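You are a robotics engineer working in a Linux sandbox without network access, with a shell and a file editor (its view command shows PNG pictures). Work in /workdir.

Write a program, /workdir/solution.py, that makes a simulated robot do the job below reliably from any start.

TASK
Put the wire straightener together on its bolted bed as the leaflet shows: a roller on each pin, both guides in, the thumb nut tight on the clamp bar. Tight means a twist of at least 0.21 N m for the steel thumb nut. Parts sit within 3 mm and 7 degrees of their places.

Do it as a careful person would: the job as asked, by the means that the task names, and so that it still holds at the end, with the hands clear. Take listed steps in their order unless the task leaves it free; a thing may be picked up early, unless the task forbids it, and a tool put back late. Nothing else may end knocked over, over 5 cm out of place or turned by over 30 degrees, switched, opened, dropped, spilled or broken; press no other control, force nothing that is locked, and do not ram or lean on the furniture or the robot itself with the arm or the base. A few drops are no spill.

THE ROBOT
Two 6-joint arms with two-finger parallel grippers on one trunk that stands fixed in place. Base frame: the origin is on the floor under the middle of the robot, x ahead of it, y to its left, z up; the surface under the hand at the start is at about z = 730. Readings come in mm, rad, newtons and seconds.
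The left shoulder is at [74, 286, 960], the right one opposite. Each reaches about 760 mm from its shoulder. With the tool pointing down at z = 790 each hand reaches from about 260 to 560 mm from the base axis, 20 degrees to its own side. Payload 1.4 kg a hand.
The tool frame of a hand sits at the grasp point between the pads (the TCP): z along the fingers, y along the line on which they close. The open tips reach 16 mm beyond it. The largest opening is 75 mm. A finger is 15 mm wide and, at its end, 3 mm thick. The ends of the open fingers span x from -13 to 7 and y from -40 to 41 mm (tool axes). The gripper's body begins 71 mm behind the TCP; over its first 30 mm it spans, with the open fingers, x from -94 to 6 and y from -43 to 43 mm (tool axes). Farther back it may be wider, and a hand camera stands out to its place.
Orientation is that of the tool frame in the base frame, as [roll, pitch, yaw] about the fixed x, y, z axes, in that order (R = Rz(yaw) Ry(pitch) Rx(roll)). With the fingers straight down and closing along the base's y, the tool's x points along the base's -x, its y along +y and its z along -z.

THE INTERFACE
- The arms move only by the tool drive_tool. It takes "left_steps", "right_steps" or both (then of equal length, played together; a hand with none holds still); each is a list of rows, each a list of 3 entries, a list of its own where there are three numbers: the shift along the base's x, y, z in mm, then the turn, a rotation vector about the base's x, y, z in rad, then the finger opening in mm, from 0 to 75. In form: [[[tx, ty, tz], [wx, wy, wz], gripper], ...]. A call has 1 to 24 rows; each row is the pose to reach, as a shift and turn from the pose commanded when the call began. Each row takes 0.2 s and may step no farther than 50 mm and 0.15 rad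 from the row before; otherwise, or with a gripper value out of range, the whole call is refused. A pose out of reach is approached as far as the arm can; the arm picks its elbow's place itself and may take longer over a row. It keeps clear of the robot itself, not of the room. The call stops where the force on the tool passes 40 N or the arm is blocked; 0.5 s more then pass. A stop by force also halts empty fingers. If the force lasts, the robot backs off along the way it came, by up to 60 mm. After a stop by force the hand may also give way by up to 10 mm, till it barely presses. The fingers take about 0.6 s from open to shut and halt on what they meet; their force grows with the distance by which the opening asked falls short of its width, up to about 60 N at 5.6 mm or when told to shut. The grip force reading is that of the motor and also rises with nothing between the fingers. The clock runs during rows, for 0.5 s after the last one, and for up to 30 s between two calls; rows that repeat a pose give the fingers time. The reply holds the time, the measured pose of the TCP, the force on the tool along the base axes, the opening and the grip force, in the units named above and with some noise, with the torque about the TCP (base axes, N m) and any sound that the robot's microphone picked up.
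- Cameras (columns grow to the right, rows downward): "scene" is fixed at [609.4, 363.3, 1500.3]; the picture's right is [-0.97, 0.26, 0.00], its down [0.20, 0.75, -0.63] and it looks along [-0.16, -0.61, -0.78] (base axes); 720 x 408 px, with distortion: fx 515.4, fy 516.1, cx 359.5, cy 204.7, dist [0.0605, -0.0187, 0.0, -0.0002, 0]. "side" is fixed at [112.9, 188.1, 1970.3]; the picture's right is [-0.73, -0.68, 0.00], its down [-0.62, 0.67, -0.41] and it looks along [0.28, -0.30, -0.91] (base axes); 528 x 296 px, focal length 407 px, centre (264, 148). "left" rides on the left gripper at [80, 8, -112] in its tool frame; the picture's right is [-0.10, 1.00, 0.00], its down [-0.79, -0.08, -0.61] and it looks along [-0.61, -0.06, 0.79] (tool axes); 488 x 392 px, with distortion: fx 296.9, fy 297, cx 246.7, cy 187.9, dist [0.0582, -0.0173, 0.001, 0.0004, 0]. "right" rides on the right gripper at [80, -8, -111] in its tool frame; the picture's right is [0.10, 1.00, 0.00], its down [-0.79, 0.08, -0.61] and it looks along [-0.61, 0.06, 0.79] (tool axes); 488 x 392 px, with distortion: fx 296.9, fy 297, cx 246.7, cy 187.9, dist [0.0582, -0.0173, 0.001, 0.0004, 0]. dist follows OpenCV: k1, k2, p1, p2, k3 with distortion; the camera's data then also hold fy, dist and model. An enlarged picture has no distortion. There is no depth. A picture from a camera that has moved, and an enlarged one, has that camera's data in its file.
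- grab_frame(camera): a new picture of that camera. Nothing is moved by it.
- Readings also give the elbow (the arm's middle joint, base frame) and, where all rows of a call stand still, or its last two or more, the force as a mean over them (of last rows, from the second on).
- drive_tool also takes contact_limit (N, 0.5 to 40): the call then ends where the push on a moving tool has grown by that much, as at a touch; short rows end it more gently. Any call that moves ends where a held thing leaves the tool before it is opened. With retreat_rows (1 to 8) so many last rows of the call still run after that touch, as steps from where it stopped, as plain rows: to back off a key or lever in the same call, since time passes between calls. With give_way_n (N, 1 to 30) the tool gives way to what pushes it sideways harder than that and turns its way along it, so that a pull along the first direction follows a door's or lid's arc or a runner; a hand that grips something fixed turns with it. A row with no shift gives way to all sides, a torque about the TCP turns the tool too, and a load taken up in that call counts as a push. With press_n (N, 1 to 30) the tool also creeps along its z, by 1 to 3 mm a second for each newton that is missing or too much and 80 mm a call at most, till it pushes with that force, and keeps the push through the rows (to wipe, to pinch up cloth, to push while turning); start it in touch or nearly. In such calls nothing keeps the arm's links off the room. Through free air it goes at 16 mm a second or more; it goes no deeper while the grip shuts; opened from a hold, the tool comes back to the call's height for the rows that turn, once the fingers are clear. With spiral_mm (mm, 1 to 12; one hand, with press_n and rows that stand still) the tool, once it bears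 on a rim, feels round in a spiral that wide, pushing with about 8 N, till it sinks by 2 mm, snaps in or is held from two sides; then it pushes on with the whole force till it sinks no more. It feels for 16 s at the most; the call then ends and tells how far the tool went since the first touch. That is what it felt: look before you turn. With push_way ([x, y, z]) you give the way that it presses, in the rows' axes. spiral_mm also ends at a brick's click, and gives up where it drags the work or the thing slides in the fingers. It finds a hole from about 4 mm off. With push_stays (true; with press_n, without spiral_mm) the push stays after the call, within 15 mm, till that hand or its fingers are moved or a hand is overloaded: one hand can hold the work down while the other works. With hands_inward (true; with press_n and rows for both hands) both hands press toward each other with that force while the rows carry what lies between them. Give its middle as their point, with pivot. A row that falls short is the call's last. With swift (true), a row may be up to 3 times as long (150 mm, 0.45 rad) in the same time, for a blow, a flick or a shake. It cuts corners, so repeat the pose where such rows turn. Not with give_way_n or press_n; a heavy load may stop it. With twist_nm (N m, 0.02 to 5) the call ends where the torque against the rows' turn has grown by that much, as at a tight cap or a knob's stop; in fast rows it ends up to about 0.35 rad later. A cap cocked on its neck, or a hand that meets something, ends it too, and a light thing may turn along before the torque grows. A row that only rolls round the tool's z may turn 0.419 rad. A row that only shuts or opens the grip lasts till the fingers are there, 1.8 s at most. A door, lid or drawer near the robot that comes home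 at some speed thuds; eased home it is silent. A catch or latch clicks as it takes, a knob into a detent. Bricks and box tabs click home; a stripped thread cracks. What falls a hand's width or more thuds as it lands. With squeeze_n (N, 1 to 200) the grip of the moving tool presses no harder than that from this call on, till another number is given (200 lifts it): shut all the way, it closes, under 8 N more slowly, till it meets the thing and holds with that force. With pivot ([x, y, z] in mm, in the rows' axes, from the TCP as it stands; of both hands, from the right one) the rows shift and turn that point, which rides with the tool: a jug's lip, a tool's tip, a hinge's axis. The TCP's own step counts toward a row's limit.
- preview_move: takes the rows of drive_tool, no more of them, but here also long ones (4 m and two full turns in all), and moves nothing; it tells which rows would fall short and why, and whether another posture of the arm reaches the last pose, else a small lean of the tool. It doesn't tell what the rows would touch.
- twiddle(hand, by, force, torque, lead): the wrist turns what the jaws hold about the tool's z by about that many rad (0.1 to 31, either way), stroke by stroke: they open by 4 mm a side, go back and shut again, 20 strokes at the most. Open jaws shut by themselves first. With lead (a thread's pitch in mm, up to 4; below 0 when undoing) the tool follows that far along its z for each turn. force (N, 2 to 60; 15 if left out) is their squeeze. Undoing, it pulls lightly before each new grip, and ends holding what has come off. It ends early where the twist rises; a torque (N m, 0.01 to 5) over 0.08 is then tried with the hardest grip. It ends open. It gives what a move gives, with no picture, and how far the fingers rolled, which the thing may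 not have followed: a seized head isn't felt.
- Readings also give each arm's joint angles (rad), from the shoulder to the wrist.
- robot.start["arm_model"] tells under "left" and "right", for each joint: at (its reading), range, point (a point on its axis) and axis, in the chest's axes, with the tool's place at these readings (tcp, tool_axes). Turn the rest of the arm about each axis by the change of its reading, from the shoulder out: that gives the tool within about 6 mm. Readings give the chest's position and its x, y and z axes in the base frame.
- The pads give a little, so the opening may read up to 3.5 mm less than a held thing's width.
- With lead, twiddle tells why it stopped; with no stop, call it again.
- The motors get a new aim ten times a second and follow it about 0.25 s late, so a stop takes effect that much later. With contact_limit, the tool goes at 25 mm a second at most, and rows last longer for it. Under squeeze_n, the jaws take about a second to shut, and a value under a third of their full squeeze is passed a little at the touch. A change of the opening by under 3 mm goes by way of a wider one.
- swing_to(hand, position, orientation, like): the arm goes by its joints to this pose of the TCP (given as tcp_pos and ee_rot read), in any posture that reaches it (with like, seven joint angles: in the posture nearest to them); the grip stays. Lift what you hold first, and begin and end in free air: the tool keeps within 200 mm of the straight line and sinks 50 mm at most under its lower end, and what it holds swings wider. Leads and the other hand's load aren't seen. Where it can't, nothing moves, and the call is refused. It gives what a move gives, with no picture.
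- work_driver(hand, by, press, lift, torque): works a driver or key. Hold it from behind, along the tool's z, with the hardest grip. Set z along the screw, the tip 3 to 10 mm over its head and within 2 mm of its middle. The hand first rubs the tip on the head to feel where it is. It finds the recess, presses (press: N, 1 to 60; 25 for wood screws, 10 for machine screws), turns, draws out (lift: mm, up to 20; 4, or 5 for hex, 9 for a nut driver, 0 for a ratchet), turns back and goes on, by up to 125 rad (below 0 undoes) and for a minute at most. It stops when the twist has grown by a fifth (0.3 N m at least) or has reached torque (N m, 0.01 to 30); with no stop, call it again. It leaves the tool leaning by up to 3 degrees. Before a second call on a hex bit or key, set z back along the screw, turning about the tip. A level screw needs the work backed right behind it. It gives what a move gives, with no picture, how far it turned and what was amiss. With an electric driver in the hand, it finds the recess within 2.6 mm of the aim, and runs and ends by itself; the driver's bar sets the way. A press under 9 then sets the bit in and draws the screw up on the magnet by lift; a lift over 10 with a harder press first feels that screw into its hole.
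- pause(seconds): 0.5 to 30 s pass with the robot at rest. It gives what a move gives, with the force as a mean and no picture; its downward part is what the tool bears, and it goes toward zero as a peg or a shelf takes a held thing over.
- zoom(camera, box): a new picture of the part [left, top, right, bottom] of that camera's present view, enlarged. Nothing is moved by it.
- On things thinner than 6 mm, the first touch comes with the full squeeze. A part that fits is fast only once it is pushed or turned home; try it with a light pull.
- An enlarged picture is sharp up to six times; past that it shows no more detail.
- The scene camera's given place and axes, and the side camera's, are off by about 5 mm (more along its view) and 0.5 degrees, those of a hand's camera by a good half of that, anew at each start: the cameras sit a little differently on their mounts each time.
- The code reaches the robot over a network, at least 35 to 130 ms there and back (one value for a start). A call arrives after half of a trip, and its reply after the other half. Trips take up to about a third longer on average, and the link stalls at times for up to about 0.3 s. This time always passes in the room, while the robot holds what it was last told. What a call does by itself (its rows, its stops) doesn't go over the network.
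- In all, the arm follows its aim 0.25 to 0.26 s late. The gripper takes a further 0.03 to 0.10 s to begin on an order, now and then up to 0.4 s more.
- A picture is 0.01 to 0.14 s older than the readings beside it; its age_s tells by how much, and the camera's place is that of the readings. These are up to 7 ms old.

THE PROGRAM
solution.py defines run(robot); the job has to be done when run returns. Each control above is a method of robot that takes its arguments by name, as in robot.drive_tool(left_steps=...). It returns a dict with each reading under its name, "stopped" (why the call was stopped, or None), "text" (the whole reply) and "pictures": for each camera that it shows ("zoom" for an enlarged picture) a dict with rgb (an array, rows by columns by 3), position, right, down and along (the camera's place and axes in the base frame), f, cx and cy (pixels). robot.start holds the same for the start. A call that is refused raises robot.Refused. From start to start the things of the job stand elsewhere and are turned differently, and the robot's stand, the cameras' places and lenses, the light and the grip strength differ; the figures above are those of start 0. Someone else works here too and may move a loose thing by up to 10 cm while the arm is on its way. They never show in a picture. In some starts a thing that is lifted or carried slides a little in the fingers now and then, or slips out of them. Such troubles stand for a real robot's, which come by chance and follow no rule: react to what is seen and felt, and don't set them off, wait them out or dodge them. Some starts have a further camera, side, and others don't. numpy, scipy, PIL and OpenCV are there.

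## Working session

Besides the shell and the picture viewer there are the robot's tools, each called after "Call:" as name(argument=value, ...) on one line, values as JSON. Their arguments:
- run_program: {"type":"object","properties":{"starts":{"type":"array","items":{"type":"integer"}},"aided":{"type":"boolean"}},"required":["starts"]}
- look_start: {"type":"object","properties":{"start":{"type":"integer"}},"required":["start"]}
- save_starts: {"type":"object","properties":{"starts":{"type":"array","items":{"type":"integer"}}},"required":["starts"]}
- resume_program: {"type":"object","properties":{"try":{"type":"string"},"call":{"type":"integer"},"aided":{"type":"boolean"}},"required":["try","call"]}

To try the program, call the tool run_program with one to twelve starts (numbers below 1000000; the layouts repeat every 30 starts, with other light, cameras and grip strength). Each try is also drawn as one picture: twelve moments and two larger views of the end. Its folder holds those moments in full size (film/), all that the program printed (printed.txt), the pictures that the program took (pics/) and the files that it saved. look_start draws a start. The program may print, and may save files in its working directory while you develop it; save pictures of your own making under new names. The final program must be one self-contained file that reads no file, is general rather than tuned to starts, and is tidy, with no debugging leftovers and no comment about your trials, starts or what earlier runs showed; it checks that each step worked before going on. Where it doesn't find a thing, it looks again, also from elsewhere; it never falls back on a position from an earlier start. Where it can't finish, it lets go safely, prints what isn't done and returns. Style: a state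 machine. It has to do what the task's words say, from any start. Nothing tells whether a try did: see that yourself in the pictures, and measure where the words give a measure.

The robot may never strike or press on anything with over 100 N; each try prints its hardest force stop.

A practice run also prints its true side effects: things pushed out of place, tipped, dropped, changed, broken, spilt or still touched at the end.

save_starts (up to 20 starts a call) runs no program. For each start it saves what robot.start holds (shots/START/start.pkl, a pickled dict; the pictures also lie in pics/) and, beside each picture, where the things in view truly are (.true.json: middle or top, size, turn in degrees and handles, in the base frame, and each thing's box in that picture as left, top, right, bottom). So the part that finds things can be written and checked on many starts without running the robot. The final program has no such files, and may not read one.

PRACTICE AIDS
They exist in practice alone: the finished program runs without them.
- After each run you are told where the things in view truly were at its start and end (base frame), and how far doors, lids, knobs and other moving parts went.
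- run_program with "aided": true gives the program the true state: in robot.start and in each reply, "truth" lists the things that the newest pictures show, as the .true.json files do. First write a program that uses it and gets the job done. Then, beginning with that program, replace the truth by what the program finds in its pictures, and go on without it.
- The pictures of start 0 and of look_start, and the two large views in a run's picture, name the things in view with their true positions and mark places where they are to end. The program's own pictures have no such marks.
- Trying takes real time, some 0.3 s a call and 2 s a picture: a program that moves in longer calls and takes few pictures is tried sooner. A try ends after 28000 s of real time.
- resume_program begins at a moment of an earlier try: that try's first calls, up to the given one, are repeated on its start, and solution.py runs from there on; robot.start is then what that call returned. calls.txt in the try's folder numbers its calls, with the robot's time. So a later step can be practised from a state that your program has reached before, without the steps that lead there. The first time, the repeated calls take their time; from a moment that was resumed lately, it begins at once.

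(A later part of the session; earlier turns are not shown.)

```bash
cd /workdir && cat src/p6*.py
```

```text
# ---------------------------------------------------------------------------- planning

CARRY_HEIGHT = 70                       # nothing on the table or the bed stands taller
PINCH = np.array([2, 0, 10.5])          # where the pads take a thing, in the tool frame
FINGERTIP = np.array([(FINGER_FRONT, 0, 16), (-4.4, 0, 16), (-27.6, 0, -12.45)])
FINGER_SKIN = np.minimum(np.vstack([solid.skin(step) for solid, step in zip(FINGER, (5, 9, 14, 22))]),
                         (99, 99, FINGERTIP[0, 2]))
BODY_SKIN = np.vstack([solid.skin(22) for solid in HAND_BODY]
                      + [solid.skin(11) for solid in CAMERA_BODY])
PICK_ROOM, RELEASE_ROOM = 8, 6          # how much wider than a thing the fingers open round it
AZIMUTHS, TILTS = np.arange(0, 360, 10) * DEG, np.arange(-45, 56, 5) * DEG
ARMS_APART = 200


def hand_points(opening):
    finger = FINGER_SKIN + (0, opening / 2, 0)
    return np.vstack([finger, finger * (1, -1, 1), BODY_SKIN])


def facing(azimuth, tilt):
    """The hand with its fingers leaning by tilt toward an azimuth, closing level."""
    return about(Z, azimuth) @ about(Y, -np.asarray(tilt)) @ FLIP


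@dataclass
class Room:
    """What stands round the table."""
    near_edge: float
    right_edge: float
    base: np.ndarray
    scene: View

    def __post_init__(self):
        self.wall_y = self.right_edge - 8
        wall = cuboid((-900, 900), (self.wall_y - 300, self.wall_y), (-100, 900))
        self.stand = cuboid((-300, 165), (-600, 600), (0, 870)).moved(self.base)
        self.solids = [wall, self.stand]

    def on_table(self, points, rim=0):
        return (points[..., 0] > self.near_edge + rim) & (points[..., 1] > self.right_edge + rim)


def crowding(tools, opening, solids):
    """A cost for how near the hand comes to solids at each pose; infinite where it meets one."""
    points = hand_points(opening)
    margins = 0.3 + 0.045 * np.maximum(0, norm(points[:, ::2] - PINCH[::2], axis=1) - 12)
    placed = np.einsum("nij,pj->npi", tools[:, :3, :3], points) + tools[:, None, :3, 3]
    over_table = (placed[..., 2] - margins).min(1, where=points[:, 2] < -20, initial=99)
    cost = np.where((over_table < 0) | (placed[..., 2].min(1) < 0), np.inf, np.exp(-over_table / 3))
    for solid in solids:
        low, high = solid.corners.min(0) - 16, solid.corners.max(0) + 16
        if not len(tools) or (tools[:, :3, 3].min(0) - high).max() > 220 \
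                or (low - tools[:, :3, 3].max(0)).max() > 220:
            continue
        poses, close = np.nonzero(placed[..., 2] < high[2])
        near = placed[poses, close]
        inside = ((near > low) & (near < high)).all(1)
        clear = np.full(len(tools), 99.0)
        np.minimum.at(clear, poses[inside], solid.distance(near[inside]) - margins[close[inside]])
        cost += np.where(clear < 0, np.inf, 1.5 * np.exp(-np.maximum(clear, 0) / 3))
    return cost


def elbow_room(arm, tools):
    """How far, seen from above, an arm keeps at each pose from the other, which makes way."""
    wrist, shoulder = (tools @ (-FLANGE[0], 0, -FLANGE[1], 1))[..., :2], arm.shoulder[:2, 3]
    start, end = apply(arm.other.rests[-1] @ inv(REST), [(-90, 0, 0), (245, 0, 0)])[:, :2]
    way = end - start
    points = np.array([shoulder + share * (wrist - shoulder) for share in (0.7, 0.85, 1)]) - start
    return norm(points - np.clip(points @ way / (way @ way), 0, 1)[..., None] * way, axis=-1).min(0)


def strain(arm, tools):
    """A cost for how awkward each pose is for an arm; infinite where it is out of reach."""
    links, span = arm.links_for(tools)
    room = np.minimum(links - JOINT_RANGES[:, 0], JOINT_RANGES[:, 1] - links).min(-1)
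    tilt = np.arctan2(-tools[..., 2, 0], -tools[..., 2, 2])
    spare = LONGEST_SPAN - 3 - span
    apart = elbow_room(arm, tools) - ARMS_APART
    cost = ((np.maximum(0, span - 480) / 22) ** 2 + 6 * np.exp(-np.maximum(spare, 0) / 3)
            + 2 * np.exp(-np.maximum(room, 0) / (5 * DEG)) + ((tilt - 12 * DEG) / (28 * DEG)) ** 2
            + 0.3 * links[..., 5] ** 2 + links[..., 4] ** 2 + 4 * np.exp(-np.maximum(apart, 0) / 15))
    for tool in arm.shunned:
        cost += 3 * np.exp(-(((tools - tool)[..., :3, :] / (0.3, 0.3, 0.3, 60)) ** 2).sum((-2, -1)))
    unable = (spare < 0) | (room < 2.5 * DEG) | (apart < 0) | (tools[..., 2, 2] > -0.45)
    return np.where(unable, np.inf, cost)


def effort(arm, tools, opening, solids, lift=0):
    """The cost of working at each pose, from which the hand has to rise by lift."""
    cost = np.maximum(strain(arm, tools), strain(arm, shift(0, 0, lift) @ tools))
    able = np.isfinite(cost)
    if able.any():
        _, first, same = np.unique(tools[able].round(3) + 0.0, axis=0, return_index=True,
                                   return_inverse=True)
        cost[able] += crowding(tools[able][first], opening, solids)[same.ravel()]
    return cost


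def grips(thing, rough=False):
    """The ways to take a thing as it lies: a width, tool poses, and a cost for each pose.
    Rough ways meet a slim thing askew, which does for taking it to a better place."""
    kind, pose, corners = thing.kind, thing.pose, thing.corners
    if kind.turns == 0 and abs(pose[2, 2]) > 0.9:
        ways = [(AZIMUTHS, 0)]
    else:
        skews = (0, -15, 15, -30, 30, 45) if rough and kind in (GUIDE, PIN) else (0,)
        ways = [(np.arctan2(axis[1], axis[0]) + (skew + np.array([-90, 90])) * DEG, abs(skew) / 6)
                for width, axis in zip(kind.size, pose[:3, :3].T) if width < 60 and abs(axis[2]) < 0.4
                for skew in skews]
    for azimuths, cost in ways:
        length, width, _ = np.ptp(corners @ about(Z, azimuths[0])[:3, :3], axis=0)
        steps = 8 if length > 60 else 6 if length > 34 else 0 if upright(pose) else 2
        offsets = np.unique(np.arange(-2, 3) * steps)
        azimuth, tilt, offset = np.array(list(itertools.product(azimuths, TILTS, offsets))).T
        tools = facing(azimuth, tilt)
        ahead = about(Z, azimuth)[:, :2, 0] * offset[:, None]
        tools[:, :2, 3] = thing.at[:2] + ahead - tools[:, :2, :3] @ PINCH
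        low, high = corners[:, 2].min(), corners[:, 2].max()
        bite = kind.bite if abs(pose[2, 2]) > 0.9 else (high - low) / 2 + 4
        tools[:, 2, 3] = max(high - bite, 1.5) - (tools[:, 2, :3] @ FINGERTIP.T).min(1)
        grazing = (tilt > 26 * DEG) & (not upright(pose))
        yield width, tools, cost + (offset / 10) ** 2 + 15 * grazing


def equivalents(kind, pose):
    """All poses in which a thing looks and works the same as in this one."""
    turns = pose @ about(Z, np.arange(0, 360, 360 / (kind.turns or 36)) * DEG)
    return np.vstack([turns, turns @ about(X, np.pi)]) if kind in (PIN, ROLLER) else turns


@dataclass
class Plan:
    """An arm, how it holds a thing, and the pose to bring the thing to."""
    cost: float = np.inf
    arm: object = None
    width: float = 0
    grip: np.ndarray = None     # the tool's pose in the thing's frame
    goal: np.ndarray = None
    thing: Thing = None
    seat: object = None

    def __post_init__(self):
        self.start = self.thing and self.thing.pose


@dataclass
class Choice:
    """Grips of one width that an arm has on a thing: tool poses in its frame, and their costs."""
    arm: object
    width: float
    grips: np.ndarray
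    costs: np.ndarray


def pick_choices(arms, thing, solids, rough=False):
    """The grips that the arms can make on a thing where it lies."""
    choices, lift = [], 50 if not upright(thing.pose) else 18 if thing.kind is PIN else 0
    for arm, (width, tools, costs) in itertools.product(arms, list(grips(thing, rough))):
        costs = costs + effort(arm, tools, width + PICK_ROOM, solids, lift)
        able = np.isfinite(costs)
        if able.any():
            choices.append(Choice(arm, width, inv(thing.pose) @ tools[able], costs[able]))
    return choices


def placing_costs(choice, seat, solids):
    """The poses that a part may take in a seat, and the cost of each with each grip."""
    goals = equivalents(seat.kind, seat.at_depth(seat.depth))
    tools = (goals[:, None] @ choice.grips).reshape(-1, 4, 4)
    costs = effort(choice.arm, tools, choice.width + RELEASE_ROOM, solids, seat.depth + 4)
    return goals, choice.costs + costs.reshape(len(goals), -1)


def best_plan(choices, thing, seat, solids):
    """The cheapest of these grips for also putting the thing in a seat."""
    best = Plan()
    for choice in choices:
        goals, costs = placing_costs(choice, seat, solids)
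        goal, grip = np.unravel_index(costs.argmin(), costs.shape)
        if costs.min() < best.cost:
            best = Plan(costs.min(), choice.arm, choice.width, choice.grips[grip], goals[goal],
                        thing, seat)
    return best


def table_costs(choice, rest):
    """The cost of each grip on a part that rests on the bare table in this way."""
    tools = rest @ choice.grips
    costs = np.where(tools[:, 2, 2] < -0.45, choice.costs, np.inf)
    able = np.isfinite(costs)
    if able.any():
        costs[able] += crowding(tools[able], choice.width + PICK_ROOM, [])
    return costs


def least_strain(choices, rest, poses):
    """For each pose of a part on the table, about the least cost of working on it there."""
    least = np.full(len(poses), np.inf)
    for choice in choices:
        costs = table_costs(choice, rest)
        for i in np.argsort(costs)[:min(10, np.isfinite(costs).sum())]:
            least = np.minimum(least, costs[i] + strain(choice.arm, poses @ choice.grips[i]))
    return least


def stopover_plan(choices, arms, thing, seat, solids, room):
    """The best way to set a part down, with one of these grips, on a free place of the table:
    standing, so that it can go on to its seat, or else lying so that it can be stood up."""
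    kind = thing.kind
    spots = grid((-230, 100), (-300, 181), 30).reshape(-1, 3)
    free = np.min([solid.distance(spots + 4 * Z) for solid in solids], 0) - norm(kind.size) / 2
    able = (free > 10) & room.on_table(spots, 70)
    unseen = ~room.scene.inside(room.scene.project(spots), 15)
    drawbacks = (3 * np.exp(-free / 20) + norm(spots, axis=1) / 200 + 4 * unseen)[able]
    places = np.array([shift(spot) @ about(Z, np.arange(0, 360, 15) * DEG) for spot in spots[able]])
    alike = equivalents(kind, np.eye(4))[::1 if kind.turns else 36]
    inward = [Choice(c.arm, c.width, (alike[:, None] @ c.grips).reshape(-1, 4, 4),
                     np.tile(c.costs, len(alike))) for c in choices]

    def onward_costs(choice, rest):
        if upright(rest):
            return placing_costs(choice, seat, solids)[1].min(0)
        return table_costs(choice, kind.rests[0]) + 15

    best = Plan()
    for rest in kind.rests[:1] if upright(thing.pose) else kind.rests:
        onward = [Choice(arm, width, inv(rest) @ tools, costs)
                  for arm in arms for width, tools, costs in grips(Thing(kind, rest))]
        for choice in onward:
            choice.costs = onward_costs(choice, rest)
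        poses = (places @ rest).reshape(-1, 4, 4)
        costs = least_strain(inward, rest, poses) + np.minimum(least_strain(onward, rest, poses), 60)
        costs = costs.reshape(len(places), -1) + drawbacks[:, None]
        for spot in np.argsort(costs.min(1))[:12]:
            stop = Thing(kind, places[spot, costs[spot].argmin()] @ rest)
            plan = best_plan(choices, thing, Seat(kind, stop.pose, 0, 0), solids)
            plan.cost += drawbacks[spot]
            if plan.cost + 15 * (not upright(rest)) < best.cost:
                later = [onward_costs(choice, rest).min() for choice in pick_choices(arms, stop, solids)]
                plan.cost += min([60, *later])
                best = min(best, plan, key=lambda plan: plan.cost)
    return best


@dataclass(eq=False)
class Seat:
    """A part's place on the bed, or a stopover on the table."""
    kind: Kind
    pose: np.ndarray
    rim: float                  # the height at which the part's underside first meets it
    depth: float                # how far the hand takes the part in before it lets go
    host: object = None         # the seat of the part that this one goes into or onto
    thing: Thing = None         # the part that was put here
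    checked: bool = False       # whether it has been seen to sit right

    @property
    def mouth(self):
        """The middle of the rim, wherever the host truly sits."""
        mouth = np.r_[self.pose[:2, 3], self.rim]
        if self.host:
            mouth[:2] = apply(self.host.thing.pose @ inv(self.host.pose), mouth)[:2]
        return mouth

    @property
    def place(self):
        """The pose in which the part is to end."""
        return pose_of(self.pose[:3, :3], np.r_[self.mouth[:2], self.pose[2, 3]])

    def at_depth(self, depth):
        """The pose of a part that has gone in so far."""
        half = abs(self.pose[2, :3]) @ self.kind.size / 2
        return pose_of(self.pose[:3, :3], self.mouth + (half - depth) * Z)


def leaflet_seats():
    """The places of all parts, in the leaflet's order; far ones come before near ones."""
    block = Seat(BLOCK, shift(2.85, 0, 18) @ about(Z, -90 * DEG), RAIL_TOP, 8)
    pins = [Seat(PIN, block.pose @ shift(hole, 13), RAIL_TOP, 14, block) for hole in BLOCK_HOLES]
    pins += [Seat(PIN, shift(hole, 31), RAIL_TOP, 14) for hole in RAIL_HOLES]
    return [block,
            Seat(BAR, shift(STUD, 32) @ about(Z, 90 * DEG), STUD_TOP, 24),
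            Seat(NUT, shift(STUD, 45.5), STUD_TOP, 2),
            *pins,
            *[Seat(ROLLER, shift(pin.pose[:2, 3], 33), PIN_TOP, 12, pin) for pin in pins],
            *[Seat(GUIDE, shift(place, 28) @ about(Z, 90 * DEG), RAIL_TOP, 14) for place in SOCKETS]]


class Search:
    """Where to aim next at a seat's mouth, given where the tries that missed it came down."""
    OFFSETS = grid((-3.5, 3.6), (-3.5, 3.6), 0.25)[..., :2].reshape(-1, 2)

    def __init__(self, play):
        self.play = play                # how far off a part may come down and still go in
        self.odds = (1 + (self.OFFSETS ** 2).sum(1) / 2.5) ** -3
        self.drift = np.zeros(2)        # how far from its aim the hand tends to come down
        self.misses = 0

    def chances(self, landings, blur):
        apart = norm((landings[:, None] - self.OFFSETS) / self.play, axis=-1)
        return 1 / (1 + np.exp((apart - 1) / blur))

    @property
    def aim(self):
        return self.OFFSETS[(self.chances(self.OFFSETS, 0.4) @ self.odds).argmax()] - self.drift

    def missed(self, landing):
        self.drift = self.drift + np.clip(0.5 * (landing - self.aim - self.drift), -1, 1)
        self.odds = self.odds * (1 - 0.92 * self.chances(landing[None], 0.2)[0])
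        self.misses += 1
```

```bash
cd /workdir && sed -n 1,420p src/p7*.py
```

```text
# ---------------------------------------------------------------------------- the job

CALIBRATION_VIEWS = [(0, 30, 0, 200), (35, 25, 0, 150), (-35, 25, 0, 150), (0, 12, 18, 130),
                     (0, 48, -15, 150)]     # azimuth, tilt, side tilt (degrees) and distance
SEARCH_SPOTS = [(x, y, 0) for x in (-190, 30) for y in (-320, -110, 90, 280)]
MOST_SETBACKS = 8                           # for one part
MOST_MISSES = 12                            # of a seat's mouth, with one grip
THREAD_PITCH, NUT_OPENING = 1.25, 41
NUT_TWIST, NUT_HELD_TWIST = 0.45, 0.26      # N m beyond the running nut's: at one step, at two


class State(enum.Enum):
    LOCATE = enum.auto()
    CALIBRATE = enum.auto()
    SURVEY = enum.auto()
    SEARCH = enum.auto()
    CONFIRM = enum.auto()
    FIND_TOP = enum.auto()
    CHOOSE = enum.auto()
    APPROACH = enum.auto()
    GRASP = enum.auto()
    CARRY = enum.auto()
    SET_DOWN = enum.auto()
    INSERT = enum.auto()
    LOWER = enum.auto()
    LOWER_BAR = enum.auto()
    THREAD = enum.auto()
    RELEASE = enum.auto()
    CHECK = enum.auto()
    SHOVE = enum.auto()
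    TIGHTEN = enum.auto()
    INSPECT = enum.auto()
    RECOVER = enum.auto()
    FINISH = enum.auto()
    DONE = enum.auto()


class Job:
    """The state machine. Each state is a method of the same name that gives the next state, or
    raises a Setback, which leads to RECOVER."""

    def __init__(self, robot):
        self.robot = robot
        self.arms = [Arm(robot, side) for side in SHOULDERS]
        self.arms[1].other, self.arms[0].other = self.arms
        self.room = None
        self.scene = None
        self.seats = leaflet_seats()
        self.loose = []                 # the things that stand on the table or in the rack
        self.leads = []                 # what may be a missing part, till it is seen from near by
        self.unsearched = []            # the stretches of the table that the hands have yet to look at
        self.first_tiles = []           # the scene camera's pictures from before anything was moved
        self.first_places = []          # the corners of the parts in them
        self.last_tiles = []
        self.plan = Plan()
        self.hold = np.eye(4)           # the held thing's pose in the tool frame
        self.probe = None
        self.tight = False
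        self.setbacks = collections.Counter()

    def work(self):
        state = State.LOCATE
        while state is not State.DONE:
            state = self.step(state)

    def step(self, state):
        try:
            return getattr(self, state.name.lower())()
        except (Setback, self.robot.Refused) as setback:
            print(f"Setback in {state.name}: {setback}")
            self.note_setback()
            return State.DONE if state is State.FINISH else State.RECOVER

    def note_setback(self, weight=1):
        """Counts a setback against the present step, and steers later plans off the failed one."""
        self.setbacks[self.next_seat] += weight
        if self.plan.grip is not None:
            self.plan.arm.shunned += [pose @ self.plan.grip for pose in (self.plan.start, self.plan.goal)]

    # ---- what is where

    @property
    def next_seat(self):
        return next((seat for seat in self.seats
                     if not seat.checked or seat.kind is NUT and not self.tight), None)

    @property
    def things(self):
        return self.loose + [seat.thing for seat in self.seats if seat.thing]

    def missing(self, kinds):
        """Those of these kinds that are not all accounted for."""
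        return [kind for kind in kinds if sum(thing.kind is kind for thing in self.things) < kind.count]

    def solids(self, without=None):
        return [solid for thing in self.things if thing is not without for solid in thing.solids()]

    def obstacles(self, without=None):
        return BED.solids + self.room.solids + self.solids(without)

    def scene_view(self, box=None):
        if box is None:
            view = View(self.robot.grab_frame(camera="scene")["pictures"]["scene"])
        else:
            view = View(self.robot.zoom(camera="scene", box=box)["pictures"]["zoom"])
        view.pose = self.scene.pose @ inv(self.scene.read_pose) @ view.read_pose
        view.table = table_colour(view, self.things)
        return view

    def hand_view(self, arm, points=None):
        view = arm.picture(points)
        view.screens = [solid.moved(arm.tool) for solid in hand_solids(arm.gap)[:-2]]
        view.table = table_colour(view, self.things)
        return view

    def hand_by_bed(self, arm, wide=False):
        """Looks at the bed. Gives the view from where the hand truly is, and the bed's fit."""
        view = self.hand_view(arm)
        held = self.plan.thing.kind.shape.placed(arm.tool @ self.hold) if len(arm.load) else []
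        view.screens += held
        screened, believed = view.behind(self.solids()), view.pose
        found = Fit(np.eye(4)) if wide else find_camera(screened, spread(3, 3, 1, 1))
        if found.support < 0.55:
            screened.pose = believed
            found = find_camera(screened, spread(15, 15, 4, 4), wide=True)
        view.pose = screened.pose
        view.screens = [solid.moved(view.pose @ inv(believed)) for solid in view.screens]
        return view, found

    def sight_bed(self, arm, wide=False):
        """Corrects the arm's place by the bed, if that shows. Gives the view."""
        view, found = self.hand_by_bed(arm, wide)
        if found.support > 0.5:
            arm.learn_place(view.pose @ inv(arm.mount), min(1, 0.5 / found.doubt[:3].max()))
        return view

    def sight_thing(self, arm, thing, radius):
        """Finds a thing near its known place with the hand's camera, and corrects that. Gives the view."""
        kind, first = thing.kind, radius > 6
        points = np.vstack([thing.corners + way * (radius + 6) for way in (X, -X, Y, -Y)])
        view = self.hand_view(arm, points).behind(BED.solids + self.solids(thing))
        level, lying = abs(thing.pose[2, :3]).max() > 0.999, abs(thing.pose[2, 2]) < 0.9
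        turns = np.arange(0, 360, 6) if kind is GUIDE or lying else np.arange(-8, 9, 4)
        turns = turns if first and (kind.turns or lying) else [0]
        poses = [motion(np.r_[0, 0, 0, Z * turn * DEG], thing.at) @ thing.pose for turn in turns]
        seen = locate(view, kind, poses, radius, spread(4, 2, 0.1 if level else 3, 8), 6)
        if seen.score < 0.35:
            if lying and not first:
                return view
            raise Setback(f"the {kind.name} is not where it was")
        alike = equivalents(kind, seen.pose)
        if kind is GUIDE and lying:
            alike = np.vstack([alike, alike @ about(X, np.pi)])
        thing.pose = min(alike, key=lambda pose: norm(between(thing.pose, pose)[3:]))
        return view

    def sight_hold(self, arm):
        """Measures how the held thing sits in the fingers, in which it may have slid."""
        kind, centre = self.plan.thing.kind, self.hold[:3, 3]
        if not self.holding(arm):
            raise Setback(f"the {kind.name} slipped out")
        points = apply(arm.tool @ self.hold, kind.corners * 1.15 + 3 * np.sign(kind.corners))
        view = self.hand_view(arm, points).seen_from(arm.tool)
        coarse = view.excerpt(centre, norm(kind.size) / 2 + 12, 1.6)
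        poses = [motion(np.r_[0, 0, 0, Y * turn * DEG], PINCH) @ self.hold for turn in range(-35, 36, 5)]
        if kind is GUIDE or not upright(self.plan.thing.pose):
            poses += list(self.hold @ about(self.plan.thing.pose[2, :3], np.arange(-45, 46, 6) * DEG))
        guesses = [shift(view.pose[:3, :2] @ slide / coarse.scale(centre) * (1, 0, 1)) @ pose
                   for _, pose, slide in best_slides(coarse, coarse.edge_maps(1.2), kind.shape, poses, 16, 3)]
        widths = (*np.geomspace(max(2, view.scale(centre) * 1.4), 1.4, 4), 1, 0.7)
        doubt = np.r_[2, 0.5, 2, np.array([1, 1 if kind is PIN else 4, 3]) * DEG]
        found = likeliest([fit(view, kind.shape, guess, doubt, widths, pivot=PINCH)
                           for guess in (self.hold, *guesses)])
        if found.support > 0.42:
            self.hold = found.pose
            arm.load = apply(self.hold, kind.corners)

    def sight_host(self, view, seat):
        """Measures where the part truly sits that another is to go into or onto."""
        host = seat.host.thing
        doubt = spread(0.3, 0.1, 0.2, 1) if host.kind is PIN else spread(0.7, 0.2, 0.2, 1)
        found = fit(view.behind(BED.solids + self.solids(host)), host.kind.shape, seat.host.place, doubt)
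        if found.support > 0.5 and found.shown > 0.3:
            host.pose = found.pose

    def sight_depth(self, arm):
        """How deep the held part is in its seat, and how far its lower end is off the middle.
        The readings can't tell that, as the hand bends under load."""
        view, found = self.hand_by_bed(arm)
        bend = 0 if found.support > 0.5 else 2.5
        seat, pose = self.plan.seat, shift(0, 0, bend) @ view.pose @ inv(arm.mount) @ self.hold
        end = apply(pose, (0, 0, -seat.kind.size[2] / 2 * np.sign(pose[2, 2])))
        return seat.rim - end[2], (end - seat.mouth)[:2]

    def sight_seat(self, view, seat):
        """The fit of a part in its seat, or else somewhere above it."""
        place, kind = seat.place, seat.kind
        view = view.behind(BED.solids + self.solids(seat.thing))
        guesses = [shift(0, 0, up) @ place for up in np.arange(0, seat.at_depth(-2)[2, 3] - place[2, 3], 4)]
        if kind is BLOCK:
            guesses += [shift(0, out * side, 4.3) @ place @ about(Y, 5.4 * DEG * side)
                        for side in (-1, 1) for out in (2, 5, 8, 11, 14)]
        widths = (*np.geomspace(max(2, view.scale(place[:3, 3])), 1.4, 3), 1, 0.7)
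        doubt = spread(1.2, 1.5, 2, 2) if kind is BLOCK else spread(0.7, 1.5, 0.1, 2)
        return likeliest([fit(view, kind.shape, guess, doubt, widths) for guess in guesses])

    def overlook(self, arm, point, azimuth, tilt=25, side=0, distance=75):
        """Takes the open hand to where its camera has a clear view of a point."""
        outward = np.arctan2(*(point - arm.shoulder[:3, 3])[1::-1])
        turn = about(Z, outward) @ about(X, side * DEG) @ facing(azimuth * DEG, tilt * DEG)
        self.bring(arm, shift(point) @ turn @ shift(30, 0, -distance), 75.0, 30)

    def examine(self, arm, seat):
        """Looks whether a part is in its seat, from other sides too if it does not seem so."""
        corners, fits = apply(seat.place, seat.kind.corners), []
        for azimuth in (None, -30, 30):
            if azimuth is not None:
                self.overlook(arm, seat.mouth, azimuth)
            self.sight_bed(arm)
            view = self.hand_view(arm, np.vstack([corners, corners + 20 * Z]))
            sight = view.eye - seat.mouth
            if norm(sight[:2]) > 0.35 * sight[2]:
                fits.append(self.sight_seat(view, seat))
                if seated(seat, fits[-1]):
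                    return fits[-1]
        return max(fits, key=lambda found: found.support, default=Fit(seat.place))

    # ---- the arms

    def lay_out_rests(self):
        """Works out where each arm can wait, from straight ahead outward as far as the wall lets it."""
        for arm, outward in zip(self.arms, (1, -1)):
            rests = arm.shoulder @ about(Z, outward * np.arange(-20, 61, 5) * DEG) @ REST
            clear = [apply(rest, BODY_SKIN)[:, 1].min() > self.room.wall_y + 22 for rest in rests]
            rests = list(rests[:max(1, np.cumprod(clear).sum())])
            arm.rests = rests[4:] or rests[-1:]

    def nearest_arm(self, point):
        return min(self.arms, key=lambda arm: norm(arm.shoulder[:3, 3] - point))

    def shade(self, arm, tool):
        """How much of the table an arm hides from the scene camera at a pose."""
        joints = [frame[:3, 3] for frame in joint_frames(arm.links_for(tool)[0])]
        points = apply(arm.shoulder, np.linspace(joints[:-1], joints[1:], 6).reshape(-1, 3))
        points = np.vstack([points, apply(tool, BODY_SKIN[::8])])
        eye = self.scene.eye
        shadow = eye + (points - eye) * eye[2] / (eye[2] - points[:, 2:])
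        beyond = (abs(shadow[:, :2] - (-50, -75)) - (250, 350)).max(1)
        return ramp(beyond, 90, -30) @ ramp(self.room.stand.distance(shadow), -20, 60)

    def park(self, arm, rest):
        if arm.parked is not rest:
            arm.opening = 75.0
            try:
                arm.travel(rest, self.room)
            except Setback:
                arm.rests = arm.rests[:-2] or arm.rests[:1]
                raise
            arm.parked = rest

    def bring(self, arm, goal, opening, extra=0):
        """Clears the other arm away, and takes this one over a goal."""
        self.park(arm.other, arm.other.rests[-1])
        arm.opening = opening
        arm.travel(goal, self.room, extra)

    def holding(self, arm):
        return arm.opening == 0 and min(self.plan.thing.kind.size) - 4 < arm.gap < self.plan.width + 2.5

    def let_go(self, arm, opening, rise):
        """Opens the fingers and takes them straight up, clear of everything."""
        arm.load = np.empty((0, 3))
        arm.set_fingers(opening)
        start = arm.tool
        arm.glide(shift(0, 0, rise) @ start, 8, 0)
        arm.glide(arm.clear(shift(0, 0, rise) @ start, self.room), 20)

    def goal_tool(self, depth, aside=(0, 0)):
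        """The tool's pose that has the held part so deep in its seat."""
        position = self.plan.seat.at_depth(depth)[:3, 3] + np.r_[aside, 0]
        return pose_of(self.plan.goal[:3, :3], position) @ inv(self.hold)

    def eased_aside(self, arm):
        """How far off the seat's middle the hand has to stay so as not to bear on its sides."""
        mouth = self.plan.seat.mouth
        return np.clip(twist_of(arm.tool @ inv(self.goal_tool(4)), mouth)[:2], -2, 2)

    def replan(self, seat):
        """Plans anew for the part in the hand: to a seat if that can be done, else to the table."""
        arm, thing, solids = self.plan.arm, self.plan.thing, self.obstacles()
        choices = [Choice(arm, arm.gap + 1, inv(self.hold)[None], np.zeros(1))]
        plan = best_plan(choices, thing, seat, solids) if seat else Plan()
        if not plan.arm:
            plan = stopover_plan(choices, self.arms, thing, self.next_seat, solids, self.room)
        if not plan.arm:
            back = Seat(thing.kind, thing.pose, thing.corners[:, 2].min(), 0)
            plan = Plan(0, arm, arm.gap + 1, inv(self.hold), thing.pose, thing, back)
        self.plan = plan
        return State.CARRY

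    def hold_changed(self):
        change = between(self.hold, inv(self.plan.grip))
        return norm(change[:3]) > 5 or norm(change[3:]) > 5 * DEG

    # ---- the states: finding and choosing

    def locate(self):
        """Finds the bed with the scene camera, and with it the frame that all places are kept in."""
        if self.setbacks:
            for arm in self.arms:
                arm.send([REST] * 3)
        scene = View(self.robot.grab_frame(camera="scene")["pictures"]["scene"])
        bed = find_bed(scene).pose
        box = scene.box_round(apply(bed, BED.solids[0].corners * 1.2))
        found = fit(View(self.robot.zoom(camera="scene", box=box)["pictures"]["zoom"]),
                    BED, bed, spread(10, 8, 0.5, 3))
        if found.support < 0.42:
            raise Setback("the bed is not in sight")
        scene.pose = inv(found.pose) @ scene.read_pose
        scene.table = table_colour(scene)
        base = inv(shift(found.pose[:2, 3], TABLE_HEIGHT) @ about(Z, yaw_of(found.pose)))
        self.scene, self.room = scene, Room(*table_edges(scene), base, scene)
        for arm in self.arms:
            arm.find_fingers(arm.lens)
            arm.shoulder = base @ arm.shoulder
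        self.lay_out_rests()
        return State.CALIBRATE

    def calibrate(self):
        """Shows each hand the bed from several sides, to learn the errors of its arm."""
        for arm in self.arms:
            self.plan = Plan(arm=arm)
            for view in CALIBRATION_VIEWS:
                self.overlook(arm, np.zeros(3), *view)
                self.sight_bed(arm, wide=True)
            if len(arm.sightings) < 3:
                raise Setback(f"the {arm.side} hand does not see the bed")
        return State.SURVEY

    def survey(self):
        """Finds the loose things with the scene camera. After the first time it looks only for
        those that have moved, and these count as no more than leads."""
        for arm in sorted(self.arms, key=lambda arm: arm.parked is not None):
            self.park(arm, min(arm.rests, key=lambda rest: self.shade(arm, rest)))
        self.scene = self.scene_view()
        boxes = tile_boxes(self.scene, grid((-310, 230), (-450, 330), 20).reshape(-1, 3))
        tiles = [self.scene_view(box) for box in boxes]
        if self.first_tiles:
            self.forget_moved(tiles)
        for kind in (RACK, BLOCK, REEL):
            self.loose += sift(self.finds([self.scene], [kind], fallen=False), self.things)
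        pins = [pin for rack in self.loose if rack.kind is RACK for pin in self.pins_in(rack)]
        if self.first_tiles:
            self.leads = sift(pins + self.finds(tiles, PARTS, fallen=True), self.things, 0.3, 2)
        else:
            self.loose += sift(pins, self.things)
            self.loose += sift(self.finds(tiles, PARTS[:-1], fallen=False), self.things)
            self.first_tiles = tiles
            self.first_places = [thing.corners for thing in self.loose if thing.kind in PARTS]
        self.last_tiles = tiles
        last = self.plan.thing.at * (1, 1, 0) if self.plan.thing else np.zeros(3)
        self.unsearched = sorted([last, *SEARCH_SPOTS], key=lambda spot: norm(spot - last))
        return State.CHOOSE

    def forget_moved(self, tiles):
        """Forgets the things whose places look different from last time, and marks the pixels
        that have changed since the first time or showed a part then."""
        changes = [tile.change_since(last) for tile, last in zip(tiles, self.last_tiles)]
        for thing in list(self.loose):
            there = [change[tile.silhouette(thing.corners) > 0] for tile, change in zip(tiles, changes)]
            if np.concatenate([[0], *there]).mean() > 0.2:
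                self.loose.remove(thing)
        for tile, first in zip(tiles, self.first_tiles):
            tile.fresh = np.max([tile.change_since(first), *map(tile.silhouette, self.first_places)], 0)

    def finds(self, views, kinds, fallen):
        """What these views show of those of these kinds that are not all accounted for."""
        return [thing for view, kind in itertools.product(views, self.missing(kinds))
                for thing in detect(view, kind, self.things, self.room, fallen)]

    def pins_in(self, rack):
        """What an enlarged picture of the rack shows in each of its holes."""
        corners = apply(rack.pose, RACK.shape.solids[0].corners * (1.5, 1.2, 1))
        view = self.scene_view(self.scene.box_round(np.vstack([corners, corners + 50 * Z])))
        rack.pose = fit(view, RACK.shape, rack.pose, spread(3, 0.7, 0.2, 3)).pose
        fits = [fit(view.behind(rack.solids()), PIN.shape, rack.pose @ shift(hole, 20),
                    spread(1.5, 0.7, 0.5, 1)) for hole in RACK_HOLES]
        return [Thing(PIN, found.pose, found.support, view.eye) for found in fits]

    def search(self):
        """Looks at one more stretch of the table with a hand's camera, for a missing part."""
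        seat = self.next_seat
        if not self.unsearched:
            self.setbacks[seat] += 3
            raise Setback(f"no {seat.kind.name} is to be seen")
        spot = self.unsearched.pop(0)
        self.plan = Plan(arm=self.nearest_arm(spot))
        self.overlook(self.plan.arm, spot, 0, 5, distance=130)
        self.leads = sift(self.finds([self.hand_view(self.plan.arm)], [seat.kind], fallen=True), self.things, 0.5, 1)
        return State.CHOOSE

    def confirm(self):
        """Looks at a lead from two sides, to see whether a missing part is there and how it lies."""
        lead = self.leads.pop(0)
        arm, solids, views = self.nearest_arm(lead.at), BED.solids + self.solids(), []
        self.plan = Plan(arm=arm)
        for azimuth in (-35, 35):
            self.overlook(arm, lead.at, azimuth, 5, distance=70)
            points = lead.at + (30 + max(lead.kind.size) / 2) * np.array([X, -X, Y, -Y])
            views.append(self.hand_view(arm, points).behind(solids))
        kinds = self.missing([ROLLER, NUT]) if lead.kind in (ROLLER, NUT) else [lead.kind]
        found = [thing for kind in kinds for thing in closer_look(views, kind, lead, solids)]
        for thing in sift(found, self.things)[:1]:
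            thing.top_unknown = thing.kind is GUIDE and not upright(thing.pose)
            self.loose.append(thing)
        return State.CHOOSE

    def find_top(self):
```

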